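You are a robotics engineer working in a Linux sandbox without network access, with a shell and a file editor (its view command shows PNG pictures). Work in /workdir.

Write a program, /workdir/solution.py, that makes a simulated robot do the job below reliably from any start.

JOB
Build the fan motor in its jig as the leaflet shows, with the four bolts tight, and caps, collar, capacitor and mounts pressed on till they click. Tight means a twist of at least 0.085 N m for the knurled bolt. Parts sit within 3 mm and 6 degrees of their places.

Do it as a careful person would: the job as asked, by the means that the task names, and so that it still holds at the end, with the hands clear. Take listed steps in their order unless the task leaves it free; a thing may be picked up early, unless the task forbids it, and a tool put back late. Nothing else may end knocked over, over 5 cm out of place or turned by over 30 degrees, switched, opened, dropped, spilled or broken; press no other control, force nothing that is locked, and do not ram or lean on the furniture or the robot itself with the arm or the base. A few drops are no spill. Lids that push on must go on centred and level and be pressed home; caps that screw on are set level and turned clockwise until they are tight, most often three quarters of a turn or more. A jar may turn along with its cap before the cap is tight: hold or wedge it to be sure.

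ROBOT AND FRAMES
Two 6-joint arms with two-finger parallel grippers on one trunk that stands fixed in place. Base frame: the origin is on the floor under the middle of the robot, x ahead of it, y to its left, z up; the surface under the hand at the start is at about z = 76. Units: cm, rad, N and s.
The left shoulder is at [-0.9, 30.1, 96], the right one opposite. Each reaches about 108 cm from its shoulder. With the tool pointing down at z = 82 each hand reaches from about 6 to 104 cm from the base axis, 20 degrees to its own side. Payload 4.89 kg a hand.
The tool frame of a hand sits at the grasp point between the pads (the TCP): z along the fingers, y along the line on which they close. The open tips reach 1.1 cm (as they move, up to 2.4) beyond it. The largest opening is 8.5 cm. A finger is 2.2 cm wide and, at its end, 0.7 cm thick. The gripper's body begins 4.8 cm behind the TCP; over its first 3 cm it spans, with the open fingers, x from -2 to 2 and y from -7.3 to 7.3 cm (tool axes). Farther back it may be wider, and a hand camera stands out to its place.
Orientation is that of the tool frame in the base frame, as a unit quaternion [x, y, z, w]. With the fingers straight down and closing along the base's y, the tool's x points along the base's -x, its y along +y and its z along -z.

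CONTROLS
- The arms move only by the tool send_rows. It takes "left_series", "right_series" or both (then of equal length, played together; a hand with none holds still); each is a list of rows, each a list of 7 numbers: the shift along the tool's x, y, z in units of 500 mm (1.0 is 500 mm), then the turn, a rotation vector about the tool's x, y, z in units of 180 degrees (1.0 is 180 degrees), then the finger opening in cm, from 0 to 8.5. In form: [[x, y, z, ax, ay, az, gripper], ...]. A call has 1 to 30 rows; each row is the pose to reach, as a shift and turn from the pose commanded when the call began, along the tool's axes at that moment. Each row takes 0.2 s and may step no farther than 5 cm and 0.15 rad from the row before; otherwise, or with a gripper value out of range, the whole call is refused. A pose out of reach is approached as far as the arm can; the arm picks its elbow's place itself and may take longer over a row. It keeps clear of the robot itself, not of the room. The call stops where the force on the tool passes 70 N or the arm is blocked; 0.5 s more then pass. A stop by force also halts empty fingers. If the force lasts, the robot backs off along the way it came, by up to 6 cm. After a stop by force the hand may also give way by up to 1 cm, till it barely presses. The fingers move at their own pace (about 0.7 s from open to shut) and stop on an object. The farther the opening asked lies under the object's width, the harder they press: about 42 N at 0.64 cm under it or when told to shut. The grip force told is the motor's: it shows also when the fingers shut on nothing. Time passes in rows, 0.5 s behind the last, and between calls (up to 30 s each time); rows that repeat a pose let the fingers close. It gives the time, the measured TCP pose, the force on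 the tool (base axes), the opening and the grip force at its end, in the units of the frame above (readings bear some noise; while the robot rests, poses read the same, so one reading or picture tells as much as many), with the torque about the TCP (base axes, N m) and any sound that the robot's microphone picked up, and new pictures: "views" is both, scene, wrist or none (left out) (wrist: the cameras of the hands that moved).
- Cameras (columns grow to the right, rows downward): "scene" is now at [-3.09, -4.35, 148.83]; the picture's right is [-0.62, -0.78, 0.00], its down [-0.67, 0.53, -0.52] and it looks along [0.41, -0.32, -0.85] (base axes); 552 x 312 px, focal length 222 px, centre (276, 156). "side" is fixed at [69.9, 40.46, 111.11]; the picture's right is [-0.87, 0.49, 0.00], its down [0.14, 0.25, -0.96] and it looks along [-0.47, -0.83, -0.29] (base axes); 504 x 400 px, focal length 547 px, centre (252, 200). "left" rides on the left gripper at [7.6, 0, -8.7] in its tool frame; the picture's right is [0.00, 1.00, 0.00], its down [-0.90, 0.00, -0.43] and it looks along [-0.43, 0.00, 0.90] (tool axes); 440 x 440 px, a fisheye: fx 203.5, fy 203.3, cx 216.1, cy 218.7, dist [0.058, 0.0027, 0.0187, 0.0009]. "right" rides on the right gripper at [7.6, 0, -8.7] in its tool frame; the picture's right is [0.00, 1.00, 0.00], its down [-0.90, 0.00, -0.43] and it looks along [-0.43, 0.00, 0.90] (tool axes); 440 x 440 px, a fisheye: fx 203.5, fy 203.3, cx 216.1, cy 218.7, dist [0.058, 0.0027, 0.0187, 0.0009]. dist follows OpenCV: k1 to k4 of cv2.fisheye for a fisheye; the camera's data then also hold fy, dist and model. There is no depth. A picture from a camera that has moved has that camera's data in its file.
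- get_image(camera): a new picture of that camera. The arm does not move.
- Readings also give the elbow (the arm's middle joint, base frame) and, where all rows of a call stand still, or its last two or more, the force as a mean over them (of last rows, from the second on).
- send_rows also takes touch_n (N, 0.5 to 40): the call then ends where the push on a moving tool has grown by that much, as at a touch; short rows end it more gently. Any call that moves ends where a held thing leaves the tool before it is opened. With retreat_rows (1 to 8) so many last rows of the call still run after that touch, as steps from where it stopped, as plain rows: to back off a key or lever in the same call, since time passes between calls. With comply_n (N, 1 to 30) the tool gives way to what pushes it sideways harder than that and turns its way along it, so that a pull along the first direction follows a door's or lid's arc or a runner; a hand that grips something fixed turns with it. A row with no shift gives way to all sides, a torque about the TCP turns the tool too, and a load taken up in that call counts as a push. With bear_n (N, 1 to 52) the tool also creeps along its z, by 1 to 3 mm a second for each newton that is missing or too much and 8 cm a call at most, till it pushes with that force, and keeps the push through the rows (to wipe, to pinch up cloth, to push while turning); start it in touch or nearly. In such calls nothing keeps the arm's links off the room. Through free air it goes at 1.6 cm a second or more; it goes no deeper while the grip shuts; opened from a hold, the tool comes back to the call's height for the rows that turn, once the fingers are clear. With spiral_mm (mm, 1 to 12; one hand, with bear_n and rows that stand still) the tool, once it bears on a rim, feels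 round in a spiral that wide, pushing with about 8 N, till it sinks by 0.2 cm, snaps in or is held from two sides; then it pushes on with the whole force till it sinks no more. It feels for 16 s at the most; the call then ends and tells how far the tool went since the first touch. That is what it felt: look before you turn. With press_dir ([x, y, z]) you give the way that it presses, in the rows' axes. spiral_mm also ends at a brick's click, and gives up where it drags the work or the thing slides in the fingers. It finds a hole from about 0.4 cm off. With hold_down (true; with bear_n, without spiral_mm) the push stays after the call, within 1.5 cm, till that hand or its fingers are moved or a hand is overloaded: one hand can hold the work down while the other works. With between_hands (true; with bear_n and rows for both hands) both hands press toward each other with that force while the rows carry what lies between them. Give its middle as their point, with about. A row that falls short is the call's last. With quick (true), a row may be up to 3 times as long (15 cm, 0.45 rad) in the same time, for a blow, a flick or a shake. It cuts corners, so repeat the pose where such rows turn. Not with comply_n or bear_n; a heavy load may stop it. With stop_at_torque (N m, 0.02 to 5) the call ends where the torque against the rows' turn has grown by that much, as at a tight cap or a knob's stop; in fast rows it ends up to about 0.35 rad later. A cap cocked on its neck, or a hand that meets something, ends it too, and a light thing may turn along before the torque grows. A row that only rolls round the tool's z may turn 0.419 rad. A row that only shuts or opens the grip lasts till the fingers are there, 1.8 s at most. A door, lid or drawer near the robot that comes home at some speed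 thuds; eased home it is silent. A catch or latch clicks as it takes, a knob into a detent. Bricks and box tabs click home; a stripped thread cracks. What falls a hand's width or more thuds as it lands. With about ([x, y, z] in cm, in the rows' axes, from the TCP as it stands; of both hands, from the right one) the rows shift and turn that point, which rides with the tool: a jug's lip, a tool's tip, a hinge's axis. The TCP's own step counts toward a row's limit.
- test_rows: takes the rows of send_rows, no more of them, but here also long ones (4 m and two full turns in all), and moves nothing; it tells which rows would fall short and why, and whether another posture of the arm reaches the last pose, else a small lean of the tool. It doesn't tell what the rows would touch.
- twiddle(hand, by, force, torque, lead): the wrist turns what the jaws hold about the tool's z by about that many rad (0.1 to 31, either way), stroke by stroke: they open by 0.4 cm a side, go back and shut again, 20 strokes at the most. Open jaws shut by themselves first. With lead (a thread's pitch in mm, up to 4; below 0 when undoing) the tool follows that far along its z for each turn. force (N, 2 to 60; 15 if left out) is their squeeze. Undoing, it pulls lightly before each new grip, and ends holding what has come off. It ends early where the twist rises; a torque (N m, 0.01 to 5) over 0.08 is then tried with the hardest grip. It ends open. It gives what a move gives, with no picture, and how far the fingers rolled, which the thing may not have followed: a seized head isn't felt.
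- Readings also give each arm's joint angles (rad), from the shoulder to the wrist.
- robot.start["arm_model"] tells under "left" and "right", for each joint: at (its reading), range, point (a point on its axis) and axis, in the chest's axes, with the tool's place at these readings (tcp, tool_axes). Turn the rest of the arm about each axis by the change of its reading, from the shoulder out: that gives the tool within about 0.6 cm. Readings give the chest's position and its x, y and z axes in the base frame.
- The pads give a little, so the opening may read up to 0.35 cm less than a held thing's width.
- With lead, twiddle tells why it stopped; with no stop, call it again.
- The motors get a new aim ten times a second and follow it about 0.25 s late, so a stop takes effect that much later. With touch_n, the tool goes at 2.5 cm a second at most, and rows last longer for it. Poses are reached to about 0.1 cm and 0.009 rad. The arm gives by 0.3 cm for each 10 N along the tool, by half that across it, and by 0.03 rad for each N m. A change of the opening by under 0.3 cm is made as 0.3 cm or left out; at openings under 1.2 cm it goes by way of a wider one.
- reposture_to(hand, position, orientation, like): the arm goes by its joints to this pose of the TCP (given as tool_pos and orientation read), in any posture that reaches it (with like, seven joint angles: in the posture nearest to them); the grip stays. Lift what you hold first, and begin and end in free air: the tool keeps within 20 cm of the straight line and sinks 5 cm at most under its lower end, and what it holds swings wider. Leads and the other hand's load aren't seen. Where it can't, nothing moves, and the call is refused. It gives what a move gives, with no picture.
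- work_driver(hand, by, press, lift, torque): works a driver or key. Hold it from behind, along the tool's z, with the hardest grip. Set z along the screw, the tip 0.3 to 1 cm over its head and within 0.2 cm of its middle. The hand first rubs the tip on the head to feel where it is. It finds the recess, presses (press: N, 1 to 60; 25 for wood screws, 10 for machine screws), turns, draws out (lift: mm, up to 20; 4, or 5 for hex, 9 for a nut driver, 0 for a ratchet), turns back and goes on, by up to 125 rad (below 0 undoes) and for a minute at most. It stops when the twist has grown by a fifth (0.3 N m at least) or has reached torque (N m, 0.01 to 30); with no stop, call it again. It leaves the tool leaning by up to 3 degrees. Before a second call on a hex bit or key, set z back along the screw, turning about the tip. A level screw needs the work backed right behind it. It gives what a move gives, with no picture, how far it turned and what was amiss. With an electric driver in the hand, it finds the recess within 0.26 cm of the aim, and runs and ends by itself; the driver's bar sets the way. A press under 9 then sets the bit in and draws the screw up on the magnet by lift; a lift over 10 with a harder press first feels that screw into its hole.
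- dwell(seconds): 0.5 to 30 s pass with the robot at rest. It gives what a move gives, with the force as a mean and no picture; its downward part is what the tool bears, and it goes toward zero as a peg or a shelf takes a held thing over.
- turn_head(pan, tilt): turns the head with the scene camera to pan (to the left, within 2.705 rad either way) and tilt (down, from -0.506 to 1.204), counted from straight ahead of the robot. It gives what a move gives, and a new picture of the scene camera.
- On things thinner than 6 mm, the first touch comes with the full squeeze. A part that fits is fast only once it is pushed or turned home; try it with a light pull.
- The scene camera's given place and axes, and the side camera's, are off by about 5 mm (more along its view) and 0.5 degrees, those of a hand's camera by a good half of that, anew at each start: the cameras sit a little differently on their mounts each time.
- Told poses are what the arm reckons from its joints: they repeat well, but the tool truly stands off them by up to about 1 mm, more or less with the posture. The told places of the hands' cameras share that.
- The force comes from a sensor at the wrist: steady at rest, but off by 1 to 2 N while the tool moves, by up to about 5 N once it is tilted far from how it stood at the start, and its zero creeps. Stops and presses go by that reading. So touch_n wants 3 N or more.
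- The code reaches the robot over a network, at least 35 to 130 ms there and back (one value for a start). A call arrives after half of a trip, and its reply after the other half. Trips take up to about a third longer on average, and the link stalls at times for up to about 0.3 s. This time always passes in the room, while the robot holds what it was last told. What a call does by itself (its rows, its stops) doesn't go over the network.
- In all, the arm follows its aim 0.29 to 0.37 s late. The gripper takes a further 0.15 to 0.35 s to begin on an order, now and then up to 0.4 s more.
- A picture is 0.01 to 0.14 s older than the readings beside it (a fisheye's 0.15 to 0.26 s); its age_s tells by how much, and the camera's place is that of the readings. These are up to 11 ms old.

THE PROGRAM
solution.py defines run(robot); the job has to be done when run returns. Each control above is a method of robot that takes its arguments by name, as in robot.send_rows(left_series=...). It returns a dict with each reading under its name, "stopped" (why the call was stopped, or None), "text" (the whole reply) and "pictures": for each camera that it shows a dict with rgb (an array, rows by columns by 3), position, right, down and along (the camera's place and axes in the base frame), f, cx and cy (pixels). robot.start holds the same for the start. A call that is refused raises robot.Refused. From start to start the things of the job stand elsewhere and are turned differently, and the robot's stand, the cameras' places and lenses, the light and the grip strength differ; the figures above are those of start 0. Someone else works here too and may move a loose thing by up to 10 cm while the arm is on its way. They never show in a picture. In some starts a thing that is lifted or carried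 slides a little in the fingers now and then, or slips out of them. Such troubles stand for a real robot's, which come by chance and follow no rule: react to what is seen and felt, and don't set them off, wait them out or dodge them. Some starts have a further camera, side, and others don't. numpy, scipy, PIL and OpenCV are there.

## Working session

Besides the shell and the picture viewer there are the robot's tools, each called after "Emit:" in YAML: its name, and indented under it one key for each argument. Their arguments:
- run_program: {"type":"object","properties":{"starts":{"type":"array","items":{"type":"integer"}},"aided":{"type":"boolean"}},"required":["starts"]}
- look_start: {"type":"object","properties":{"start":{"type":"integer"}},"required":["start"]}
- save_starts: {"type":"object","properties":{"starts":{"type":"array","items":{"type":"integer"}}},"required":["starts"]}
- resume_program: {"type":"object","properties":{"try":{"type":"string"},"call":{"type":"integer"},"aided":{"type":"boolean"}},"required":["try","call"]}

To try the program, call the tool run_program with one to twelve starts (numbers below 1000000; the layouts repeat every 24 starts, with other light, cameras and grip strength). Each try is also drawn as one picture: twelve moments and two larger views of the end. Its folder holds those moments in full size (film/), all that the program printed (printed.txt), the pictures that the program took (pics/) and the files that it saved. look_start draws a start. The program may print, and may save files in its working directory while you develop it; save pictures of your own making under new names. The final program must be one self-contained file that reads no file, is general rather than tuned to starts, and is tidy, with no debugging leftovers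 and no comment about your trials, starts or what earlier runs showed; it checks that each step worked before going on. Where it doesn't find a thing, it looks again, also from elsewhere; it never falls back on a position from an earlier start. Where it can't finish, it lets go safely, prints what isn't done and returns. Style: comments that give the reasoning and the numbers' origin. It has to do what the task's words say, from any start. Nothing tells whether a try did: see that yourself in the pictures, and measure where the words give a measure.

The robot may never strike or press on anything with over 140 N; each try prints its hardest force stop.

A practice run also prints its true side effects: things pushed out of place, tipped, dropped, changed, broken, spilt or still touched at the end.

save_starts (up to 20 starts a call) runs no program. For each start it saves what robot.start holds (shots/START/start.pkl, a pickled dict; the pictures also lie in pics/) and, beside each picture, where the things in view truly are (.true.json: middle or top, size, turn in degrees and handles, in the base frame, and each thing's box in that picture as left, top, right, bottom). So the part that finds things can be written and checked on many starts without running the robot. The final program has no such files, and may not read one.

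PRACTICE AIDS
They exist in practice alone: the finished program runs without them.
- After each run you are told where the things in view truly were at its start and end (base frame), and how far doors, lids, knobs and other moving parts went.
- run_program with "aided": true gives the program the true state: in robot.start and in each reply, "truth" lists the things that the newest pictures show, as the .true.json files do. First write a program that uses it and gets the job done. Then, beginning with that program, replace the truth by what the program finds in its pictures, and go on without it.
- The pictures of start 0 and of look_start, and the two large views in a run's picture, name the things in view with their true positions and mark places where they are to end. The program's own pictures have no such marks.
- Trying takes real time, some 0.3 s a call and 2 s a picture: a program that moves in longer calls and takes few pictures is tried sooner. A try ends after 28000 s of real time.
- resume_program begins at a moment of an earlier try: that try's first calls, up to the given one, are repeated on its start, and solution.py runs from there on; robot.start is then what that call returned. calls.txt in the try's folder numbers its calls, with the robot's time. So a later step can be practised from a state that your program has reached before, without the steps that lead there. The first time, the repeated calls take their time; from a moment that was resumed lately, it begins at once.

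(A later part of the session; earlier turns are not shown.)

View /workdir/tmp/m.png

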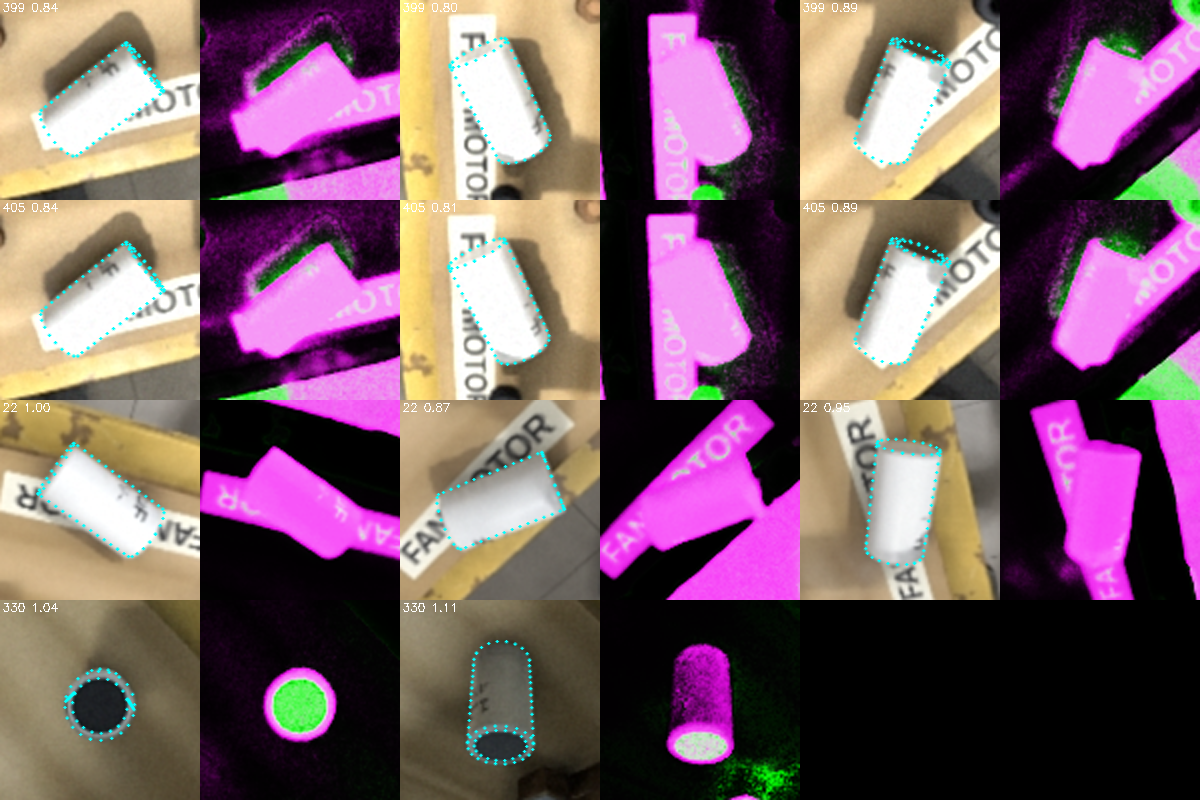

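```bash
cd /workdir && ls && wc -l src/* && cat src/10_base.py src/20_arm.py
```

```text
pics
py
runs
shots
solution.py
src
start0
tmp
tools
  171 src/10_base.py
  297 src/20_arm.py
  109 src/30_view.py
  133 src/40_outline.py
  283 src/45_parts.py
   69 src/50_look.py
   99 src/55_seats.py
  204 src/60_plan.py
  159 src/70_bench.py
  332 src/80_job.py
 1856 total
"""Builds the fan motor in its jig, in the order of the leaflet.

Lengths are in cm, angles in rad, forces in N. Unless said otherwise, places are in the bench
frame: the origin is on the board's top under the motor's axis, x points to the back of the bench
(towards the capacitor's cup), y to the left along the board, z up. The sizes of the parts and of
the bench's fixtures were measured in hand-camera pictures and by touch. Where the bench stands and
where the parts lie is found anew in the pictures of each run.
"""
import functools
from dataclasses import dataclass, replace

import cv2
import numpy as np
from scipy.optimize import least_squares
from scipy.spatial.transform import Rotation

X, Y, UP = np.eye(3)
DOWNWARD = np.diag([-1.0, 1.0, -1.0])  # tool axes with the fingers straight down


class Trouble(Exception):
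    """A step did not go as planned; looking again and repeating it may help."""


# --------------------------------------------------------------------------------------------------
# Geometry
# --------------------------------------------------------------------------------------------------

def length(v):
    return np.sqrt(np.sum(np.square(v), axis=-1))


def unit(v):
    return v / (length(v)[..., None] + 1e-12)


def turn(axis, angle=1.0):
    """Rotation matrices about the axes by the angles (both may be arrays)."""
    vector = np.asarray(axis, float) * np.asarray(angle, float)[..., None]
    return Rotation.from_rotvec(vector.reshape(-1, 3)).as_matrix().reshape(vector.shape + (3,))


def rotation_vector(matrix):
    return Rotation.from_matrix(matrix).as_rotvec()


def tilt_to(axis):
    """The shortest rotations that bring UP onto the unit axes."""
    hinge = unit(np.cross(UP, axis) + 1e-7 * X)
    return turn(hinge, np.arccos(np.clip(axis[..., 2], -1, 1)))


def heading(angle):
    angle = np.asarray(angle, float)
    return np.stack([np.cos(angle), np.sin(angle), 0 * angle], -1)


def grid(*values):
    """All combinations of the values, one in each row."""
    return np.stack(np.meshgrid(*values, indexing='ij'), -1).reshape(-1, len(values)).astype(float)


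class Solid:
    """A box, or a cylinder along its own z, that the hands keep clear of."""

    def __init__(self, centre, half, axes=np.eye(3), is_round=False):
        self.centre, self.half = np.array(centre, float), np.array(half, float)
        self.axes, self.is_round = axes, is_round
        self.top = self.centre[2] + self.half[2]   # of an upright one

    def placed(self, centre, axes):
        return Solid(centre + axes @ self.centre, self.half, axes @ self.axes, self.is_round)

    def distance(self, points):
        """Signed distance from the surface, below zero inside."""
        local = np.abs((points - self.centre) @ self.axes)
        if self.is_round:
            over = [np.hypot(local[..., 0], local[..., 1]) - self.half[0],
                    local[..., 2] - self.half[2]]
        else:
            over = [local[..., i] - self.half[i] for i in range(3)]
        outside = np.sqrt(sum(np.maximum(o, 0) ** 2 for o in over))
        return outside + np.minimum(np.maximum.reduce(over), 0)

    def corners(self):
        if self.is_round:
            rim = heading(np.arange(0, 12, 1 if self.half[0] > 0.5 else 3) * np.pi / 6)
            local = np.vstack([rim + z * UP for z in np.linspace(-1, 1, 2 + int(self.half[2]))])
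        else:
            local = grid((-1, 0, 1), (-1, 0, 1), (-1, 1))
        return self.centre + (local * self.half) @ self.axes.T


def box(xs, ys, zs):
    limits = np.array([xs, ys, zs], float)
    return Solid(limits.mean(1), np.ptp(limits, axis=1) / 2)


def post(x, y, radius, z0, z1):
    return Solid((x, y, (z0 + z1) / 2), (radius, radius, (z1 - z0) / 2), is_round=True)


def gaps(points, radii, solids, enough=3.0):
    """For each row of balls, the least gap to any of the solids, capped at enough."""
    least = np.full(len(points), float(enough))
    middle = points.mean(1)
    spread = (length(points - middle[:, None]) + radii).max(1)
    # Bounding spheres rule most of the solids out at once.
    apart = (length(middle[:, None] - [solid.centre for solid in solids]) - spread[:, None]
             - length([solid.half for solid in solids]))
    for index in np.flatnonzero((apart < enough).any(0)):
        near = solids[index].distance(middle) - spread < least
        if near.any():
            gap = solids[index].distance(points[near]) - radii
            least[near] = np.minimum(least[near], gap.min(1))
    return least


# --------------------------------------------------------------------------------------------------
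# The bench
# --------------------------------------------------------------------------------------------------

TABLE_Z = -1.2                 # the board is 1.2 thick
ROUGH_BOARD_Z = 76 - TABLE_Z   # base frame, from the stated height of the bench; then felt
BOARD = box((-18.5, 9.5), (-29, 29), (-9, 0))
TABLE = box((-20.5, 65), (-75, 48), (-30, TABLE_Z))
WALL = box((-150, 65), (-100, -75), (-77, 150))
RACK = box((-9.7, 6.7), (-26.5, -24.5), (-1, 4.7))
STAND = box((0.1, 3.1), (23.5, 26.5), (-1, 3.2))   # the block with a hole for the rotor
SOCKET = box((10.8, 19.2), (32.7, 46.2), (-2, 2.1))
SWITCH = box((12.3, 17.7), (33.2, 37.2), (-2, 4.2))  # with a margin: it must not be pressed
JIG = ([box((-4.4, 4.4), (-4.4, 4.4), (-1, 2.0)), box((-1.2, 1.2), (-6.6, 6.6), (-1, 2.0)),
        box((4, 7.4), (-1.3, 1.3), (-1, 2.0))]   # with the rear bracket's plate, ears and arm
       + [box((3.4, 4.4), (side * 1.2, side * 4.4), (-1, 2.5)).placed(0, turn(UP, angle))
          for side in (-1, 1) for angle in np.arange(4) * np.pi / 2])

BOLT_HOLES = grid((-2.45, 2.45), (-2.45, 2.45))
STUDS = grid((0,), (-5.35, 5.35))
CUP = (5.8, 0)
BOSS_TOP, POST_TOP, CUP_TOP, EAR_TOP, STUD_TOP = 2.6, 4.2, 3.2, 2.0, 2.9
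REAR_BRACKET = ([post(0, 0, 1.65, 1, BOSS_TOP), post(*CUP, 1.55, 1, CUP_TOP)]
                + [post(x, y, 0.3, 1, STUD_TOP) for x, y in STUDS]
                + [post(x, y, 0.6, 1, POST_TOP) for x, y in BOLT_HOLES]
                # Two guide tabs at each corner centre the stator.
                + [box((3.15, 3.45), (side * 1.9, side * 3.0), (1, 4.8)).placed(0, turn(UP, angle))
                   for side in (-1, 1) for angle in np.arange(4) * np.pi / 2])

RACK_HOLES = grid((-8.25, -3.75, 0.75, 5.25), (-25.5,))
FELT_PEGS = grid((-8.5,), (12.5, 18.5))
WASHER_PEGS = grid((-12,), (5.5,))
PEG_SHOULDER = 0.8
PEGS = ([post(x, y, 0.95, -1, 1.3) for x, y in FELT_PEGS]
        + [post(x, y, 0.7, -1, 1.2) for x, y in WASHER_PEGS])

# The leaflet leans back by 30 degrees; its easel fills the space behind it.
LEAFLET = Solid((-0.3, -53.5, 10.0), (5.2, 21.8, 16.3), turn(UP, -0.26) @ turn(Y, 0.524))
CLUTTER = [LEAFLET, SOCKET, SWITCH,
           box((22, 42), (1, 20), (-2, 3)),       # tray of knobs
           box((16, 60), (-80, -25), (-2, 10)),   # rag and fan guard
           box((34, 60), (-25, 50), (-2, 19)),    # fan column
           box((16, 60), (50, 75), (-20, 32))]    # fan foot
FIXTURES = [BOARD, TABLE, WALL, RACK, STAND] + JIG + REAR_BRACKET + PEGS + CLUTTER


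def ground(points, solids):
    """Height of the highest of the upright solids at each point's x and y."""
    heights = np.full(points.shape[:-1], TABLE_Z)
    for solid in solids:
        inside = solid.distance(points * [1, 1, 0] + solid.centre * UP) < 0
        heights[inside] = np.maximum(heights[inside], solid.top)
    return heights
# --------------------------------------------------------------------------------------------------
# The arms and grippers
# --------------------------------------------------------------------------------------------------

# Link lengths as robot.start["arm_model"] gives them; the left arm mirrors the right one.
SHOULDER = np.array([6.0, -42.0, 96.0])
SIDE_OFFSET, WRIST_LINK, TOOL_LENGTH = 13.4, 10.0, 24.2
STRETCH_MAX = 81.62   # shoulder to wrist: 42.5 + 39.2, less a little so that the elbow stays bent
STRETCH_MIN = 17.5    # at 15.6 the forearm meets the upper arm
ROLL_MAX = 2.95       # the last joint ends at 3.05
ROLL_STEP = 0.41      # a row that only rolls may turn by 0.419
TRUNK = [box((-6, 18), (-57, 57), (70, 81)),   # base frame: the beam and the arms' feet
         post(6, -42, 8.5, 78, 104), post(6, 42, 8.5, 78, 104)]
PARKED_ARM = np.array([(20, 41, 88), (13, 19, 143)])   # the other upper arm, while that hand waits
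GIVE = 0.032          # cm for each N along the tool

CAMERA_PLACE = np.array([7.6, 0.0, -8.7])   # tool frame
WIDE_OPEN = 8.5
PAD_HALF_WIDTH, PAD_LENGTH = 1.1, 3.75


def tip_depth(opening):
    """How far the fingertips reach beyond the TCP: they swing on links 5.75 long."""
    return np.sqrt(5.75 ** 2 - (opening / 2 - 0.55) ** 2) - 3.3


def gripper_pieces(opening):
    """The gripper as convex pieces, each a cloud of ball centres (tool frame) with one radius."""
    inner, tip = opening / 2, tip_depth(opening)

    def slab(half_width, start, end, spacing):
        across = np.linspace(-half_width, half_width, int(2 * half_width / spacing) + 2)
        along = np.linspace(start, end, int(length(np.subtract(end, start)) / spacing) + 2)
        return np.array([(x, y, z) for x in across for y, z in along])

    finger = [(np.vstack([slab(1.0, (inner + 0.1, tip - 0.1), (inner + 0.1, tip - 3.6), 0.7),
                          slab(1.0, (inner + 0.63, tip - 0.1), (inner + 0.63, tip - 3.6), 0.55)]),
               0.1),
              (slab(0.3, (inner + 0.4, tip - 1.5), (inner + 1.0, tip - 3.3), 0.6), 0.4),
              (slab(0.8, (inner + 0.8, tip - 4.3), (inner + 2.55, tip - 5.1), 0.8), 0.65),
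              (slab(1.4, (inner + 0.75, tip - 4.45), (1.35, -7.7), 1.0), 0.6),
              (slab(0.7, (inner + 2.45, tip - 5.4), (5.6 + 0.15 * inner, -6.2 - 0.5 * inner), 1.0),
               0.85)]
    pieces = [(points * [1, side, 1], radius) for points, radius in finger for side in (-1, 1)]
    return pieces + [(grid((-2.2, 0, 2.2), (-2.8, 0, 2.8), (-8.1, -11)), 1.7)]


@functools.cache
def gripper_balls(opening):
    """Centres and radii of balls that cover the gripper, its mount and its camera."""
    pieces = gripper_pieces(opening) + [
        (grid((0,), (0,), (-14, -18)), 5.2), (grid((0,), (0,), (-TOOL_LENGTH,)), 7.0),
        (np.array([CAMERA_PLACE + (0.5, 0, -1.0), (6, 0, -12)]), 2.6)]
    return (np.vstack([points for points, _ in pieces]),
            np.concatenate([np.full(len(points), radius) for points, radius in pieces]))


class Hand:
    """One arm with its gripper and camera. A pose is a TCP position and a matrix of tool axes."""

    def __init__(self, robot, name):
        self.robot, self.name = robot, name
        self.mirror = np.array([1.0, 1.0 if name == 'right' else -1.0, 1.0])
        self.reply = robot.start
        self.heard_click = False
        # Each arm is off by its own millimetre, so each keeps its own idea of the bench frame.
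        self.origin, self.axes = np.zeros(3), np.eye(3)
        self.camera_error = np.zeros(6)   # shift and turn of the camera on its mount
        self.balance = np.float32(1)      # the camera's colour gains
        self.aim = self.base_pose()       # the commanded pose, from which rows are counted
        self.asked_opening = WIDE_OPEN
        self.held = None                  # the part in the fingers, in the tool frame
        self.barred = []                  # places that the wrist has failed to reach
        start, end = PARKED_ARM * self.mirror
        self.body = TRUNK + [Solid((start + end) / 2, (13, 13, length(end - start) / 2),
                                   tilt_to(unit(end - start)), is_round=True)]

    # Readings

    def reading(self, key):
        return np.array(self.reply[f'{self.name}_{key}'], float)

    def base_pose(self):
        return self.reading('tool_pos'), Rotation.from_quat(self.reading('orientation')).as_matrix()

    def to_base(self, position, axes):
        return position @ self.axes.T + self.origin, self.axes @ axes

    def to_bench(self, position, axes):
        return (position - self.origin) @ self.axes, self.axes.T @ axes

    def pose(self):
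        return self.to_bench(*self.base_pose())

    def aimed_pose(self):
        return self.to_bench(*self.aim)

    def opening(self):
        return float(np.clip(self.reading('grip_width'), 0, WIDE_OPEN))

    def tips(self):
        """The point between the fingertips."""
        position, axes = self.pose()
        return position + axes[:, 2] * tip_depth(self.opening())

    def force(self):
        mean = self.reply.get(f'{self.name}_mean force')
        return (self.reading('force') if mean is None else np.array(mean)) @ self.axes

    # Kinematics

    def outward(self, position):
        """The level direction from this arm's shoulder to the position."""
        shoulder = (SHOULDER * self.mirror - self.origin) @ self.axes
        return unit((position - shoulder) * [1, 1, 0])

    def posture(self, position, axes):
        """Shoulder pan, the wrist's distance and height in the arm's plane, pitch, swing, roll."""
        position, axes = self.to_base(position, axes)
        axes = axes * np.outer(self.mirror, self.mirror)
        wrist = position * self.mirror - TOOL_LENGTH * axes[..., 2] - SHOULDER
        radius = np.maximum(length(wrist[..., :2]), SIDE_OFFSET)
        pan = np.arctan2(wrist[..., 1], wrist[..., 0]) - np.arcsin(SIDE_OFFSET / radius)
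        rest = turn(UP, -pan) @ axes @ DOWNWARD
        pitch = np.arctan2(rest[..., 0, 2], rest[..., 2, 2])
        return np.stack([pan, np.sqrt(radius ** 2 - SIDE_OFFSET ** 2) - WRIST_LINK * np.cos(pitch),
                         wrist[..., 2] + WRIST_LINK * np.sin(pitch), pitch,
                         -np.arcsin(np.clip(rest[..., 1, 2], -1, 1)),
                         np.arctan2(rest[..., 1, 0], rest[..., 1, 1])], -1)

    def pose_of(self, posture):
        pan, out, up, pitch, swing, roll = np.moveaxis(posture, -1, 0)
        axes = turn(UP, pan) @ turn(Y, pitch) @ turn(X, swing) @ turn(UP, roll) @ DOWNWARD
        wrist = (heading(pan) * (out + WRIST_LINK * np.cos(pitch))[..., None]
                 + heading(pan + np.pi / 2) * SIDE_OFFSET
                 + UP * (up - WRIST_LINK * np.sin(pitch))[..., None])
        position = (SHOULDER + wrist + TOOL_LENGTH * axes[..., 2]) * self.mirror
        return self.to_bench(position, axes * np.outer(self.mirror, self.mirror))

    def reaches(self, position, axes, spare=0.0):
        _, out, up, pitch, swing, roll = np.moveaxis(self.posture(position, axes), -1, 0)
        stretch, wrist = np.hypot(out, up), position - TOOL_LENGTH * axes[..., 2]
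        # The limits on pitch and swing keep the wrist well away from its singular posture.
        return ((stretch < STRETCH_MAX - spare) & (stretch > STRETCH_MIN + spare) & (out > 11)
                & (np.abs(roll) < ROLL_MAX) & (np.abs(swing) < 1.1) & (np.abs(pitch) < 1.4)
                & np.all([length(wrist - place) > 8 for place in self.barred], axis=0))

    def clearance(self, positions, axes, opening, solids, load=(), enough=3.0):
        """For each pose, the least gap between the solids and the hand, its wrist and its load."""
        solids = solids + [s.placed(-self.origin @ self.axes, self.axes.T) for s in self.body]
        axes = np.broadcast_to(axes, (len(positions), 3, 3))
        centres, radii = gripper_balls(opening)
        pads = radii < 0.5
        groups = [(centres[pads], radii[pads]), (centres[~pads], radii[~pads])]
        groups += [(solid.corners(), 0.0) for solid in load]
        found = [gaps(positions[:, None] + points @ axes.transpose(0, 2, 1), sizes, solids, enough)
                 for points, sizes in groups]
        # The wrist's two housings (radius 6) stand beside the tool, at the forearm's end.
        pan, out, up = self.posture(positions, axes)[:, :3].T
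        joint = SHOULDER + heading(pan) * out[:, None] + UP * up[:, None]
        housings = np.stack([joint, joint + SIDE_OFFSET * heading(pan + np.pi / 2)], 1)
        found.append(gaps((housings * self.mirror - self.origin) @ self.axes, 8.0, solids, enough))
        return np.min(found, axis=0)

    # Motion

    def call(self, control, **arguments):
        """Uses a control. Returns why it stopped, or an empty text."""
        try:
            self.reply = getattr(self.robot, control)(**arguments)
        except self.robot.Refused as refusal:
            raise Trouble(f'{control} was refused: {refusal}') from refusal
        self.heard_click |= any(word in str(self.reply.get('heard')) for word in ('snap', 'click'))
        return self.reply['stopped'] or ('out of reach' * ('out of reach' in self.reply['text']))

    def send(self, positions, axes, rest=0, openings=None, **options):
        """Goes through the poses, a row each, and rests. Returns whether a touch ended the move."""
        axes = np.broadcast_to(axes, (len(positions), 3, 3))
        openings = openings or [self.asked_opening] * len(positions)
        self.asked_opening = openings[-1]
        poses = [(*self.to_base(p, a), o) for p, a, o in zip(positions, axes, openings)]
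        poses += poses[-1:] * rest
        while poses:
            chunk, (start, start_axes) = poses[:30], self.aim
            rows = [np.r_[(p - start) @ start_axes / 50, rotation_vector(start_axes.T @ a) / np.pi,
                          opening].tolist() for p, a, opening in chunk]
            stop = self.call('send_rows', **{f'{self.name}_series': rows}, **options)
            position, measured_axes = self.base_pose()
            if stop:
                self.aim = position, measured_axes
                if 'as was asked' in stop or 'the amount asked' in stop:
                    return True
                if 'out of reach' in stop and -axes[-1, 2, 2] < 0.95:
                    self.barred.append(positions[-1] - TOOL_LENGTH * axes[-1, :, 2])
                if self.held or 'left the tool' not in stop:
                    raise Trouble(stop)
                # Fingertips that come off a part which they only pressed count as losing it.
                poses = poses[1 + np.argmin([length(p - position) for p, _, _ in chunk]):]
                continue
            self.aim, poses = chunk[-1][:2], poses[30:]
            if length(self.force()) < 2.5:
                # In free air the readings scatter round the commanded pose; leaning on them a
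                # little keeps the reckoning from drifting.
                error = rotation_vector(measured_axes @ self.aim[1].T)
                self.aim = (self.aim[0] + 0.4 * (position - self.aim[0]),
                            turn(error, 0.4) @ self.aim[1])
        return False

    def line(self, position, axes=None, step=3.0, rest=0, touch=None):
        """A straight move. With touch it ends at that force and returns whether it did."""
        start, start_axes = self.aimed_pose()
        twist = rotation_vector((start_axes if axes is None else axes) @ start_axes.T)
        count = int(max(length(position - start) / step, length(twist) / 0.13)) + 1
        shares = np.arange(1, count + 1) / count
        return self.send(start + np.outer(shares, position - start),
                         turn(twist, shares) @ start_axes, rest,
                         **({'touch_n': touch} if touch else {}))

    def shift(self, by, **options):
        return self.line(self.aimed_pose()[0] + by, **options)

    def grip(self, opening):
        """Sets the fingers and returns the opening that they reach."""
        self.asked_opening = float(np.clip(opening, 0, WIDE_OPEN))
        self.shift(0.0, rest=1)
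        return self.opening()

    def roll(self, angle, sink=0.0, **options):
        """Turns clockwise about the tool's axis. Returns whether a torque ended the turn."""
        position, axes = self.aimed_pose()
        shares = np.linspace(0, 1, int(angle / ROLL_STEP) + 2)[1:]
        return self.send(position - np.outer(shares, sink * UP), axes @ turn(UP, angle * shares),
                         **options)

    def roll_back(self, position, angle, opening, grip):
        """Lets go, turns back by the angle about the position and grips again."""
        axes = self.aimed_pose()[1]
        angles = np.r_[np.linspace(0, angle, int(abs(angle) / ROLL_STEP) + 2), angle]
        self.send(np.tile(position, (len(angles), 1)), axes @ turn(UP, -angles),
                  openings=[opening] * (len(angles) - 1) + [grip])

    def bear(self, force, spiral_mm=None):
        """Pushes straight down, giving way sideways, or feeling round for the hole in a spiral."""
        manner = {'spiral_mm': spiral_mm} if spiral_mm else {'comply_n': 1}
        self.call('send_rows', **{f'{self.name}_series': [[0] * 6 + [self.asked_opening]] * 8},
                  bear_n=force, press_dir=(-self.aim[1][2]).tolist(), **manner)
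        position, axes = self.base_pose()
        self.aim = position - GIVE * self.force()[2] * UP, axes

    def route(self, position, axes, height):
        """Poses that rise to the height, cross over and come down, all of them within reach."""
        start, start_axes = self.aimed_pose()
        shares = np.linspace(0, 1, 60)
        # Blending the postures keeps each joint within its range.
        postures = np.linspace(self.posture(start, start_axes), self.posture(position, axes), 60)
        way, way_axes = self.pose_of(postures)
        way[:, 2] = np.maximum(start[2] + shares * (position[2] - start[2]), height)
        way = np.vstack([np.linspace(start, way[0], 30), way, np.linspace(way[-1], position, 30)])
        way_axes = np.concatenate([[start_axes] * 30, way_axes, [axes] * 30])
        postures = self.posture(way, way_axes)
        limits = [np.sqrt(np.maximum(stretch ** 2 - postures[:, 2] ** 2, 0))
                  for stretch in (STRETCH_MIN, STRETCH_MAX)]
        postures[:, 1] = np.clip(postures[:, 1], *limits)
        way, way_axes = self.pose_of(postures)
        # Resample evenly, in thirds of a row of at most 4 cm and 0.13 rad.
        twists = length(rotation_vector(way_axes[1:] @ way_axes[:-1].transpose(0, 2, 1)))
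        rows = np.r_[0, np.cumsum(np.maximum(length(np.diff(way, axis=0)) / 4, twists / 0.13))]
        marks = np.linspace(0, rows[-1], 3 * (int(rows[-1]) + 1) + 1)
        return self.pose_of(np.stack([np.interp(marks, rows, c) for c in postures.T], -1))

    def travel(self, position, axes, solids):
        """Goes to a pose by the lowest route that keeps well clear of the solids."""
        lowest = min(position[2], self.aimed_pose()[0][2])
        load = self.held.solids() if self.held else ()
        opening = self.opening() if self.held else self.asked_opening
        for wanted in (2.0, 0.7):
            for height in lowest + np.r_[0:12:2, 12:45:4]:
                way, way_axes = self.route(position, axes, height)
                gap = self.clearance(way, way_axes, opening, solids, load, wanted)
                # Near its ends a route cannot be freer than the ends themselves.
                needed = np.minimum(gap[0] + 0.3 * np.maximum(length(way - way[0]) - 5, 0),
                                    gap[-1] + 0.3 * np.maximum(length(way - way[-1]) - 5, 0))
                if np.all(gap > np.minimum(needed, wanted) - 0.25):
                    self.send(way[3::3], way_axes[3::3], rest=2)
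                    return
        raise Trouble('no free route')

    def park(self, solids):
        """Folds the arm up high beside its own shoulder, out of the other arm's way."""
        position, axes = self.to_bench(np.array([28.0, -68, 120]) * self.mirror, DOWNWARD)
        # The hand is 11 cm in radius, and needs room to swing as it leaves.
        position += max(20 - WALL.distance(position), 0) * (Y + 0.8 * X)
        self.travel(position, axes, solids)

    def picture(self):
        data = self.robot.get_image(camera=self.name)['pictures'][self.name]
        return View(data, self, self.opening())
```

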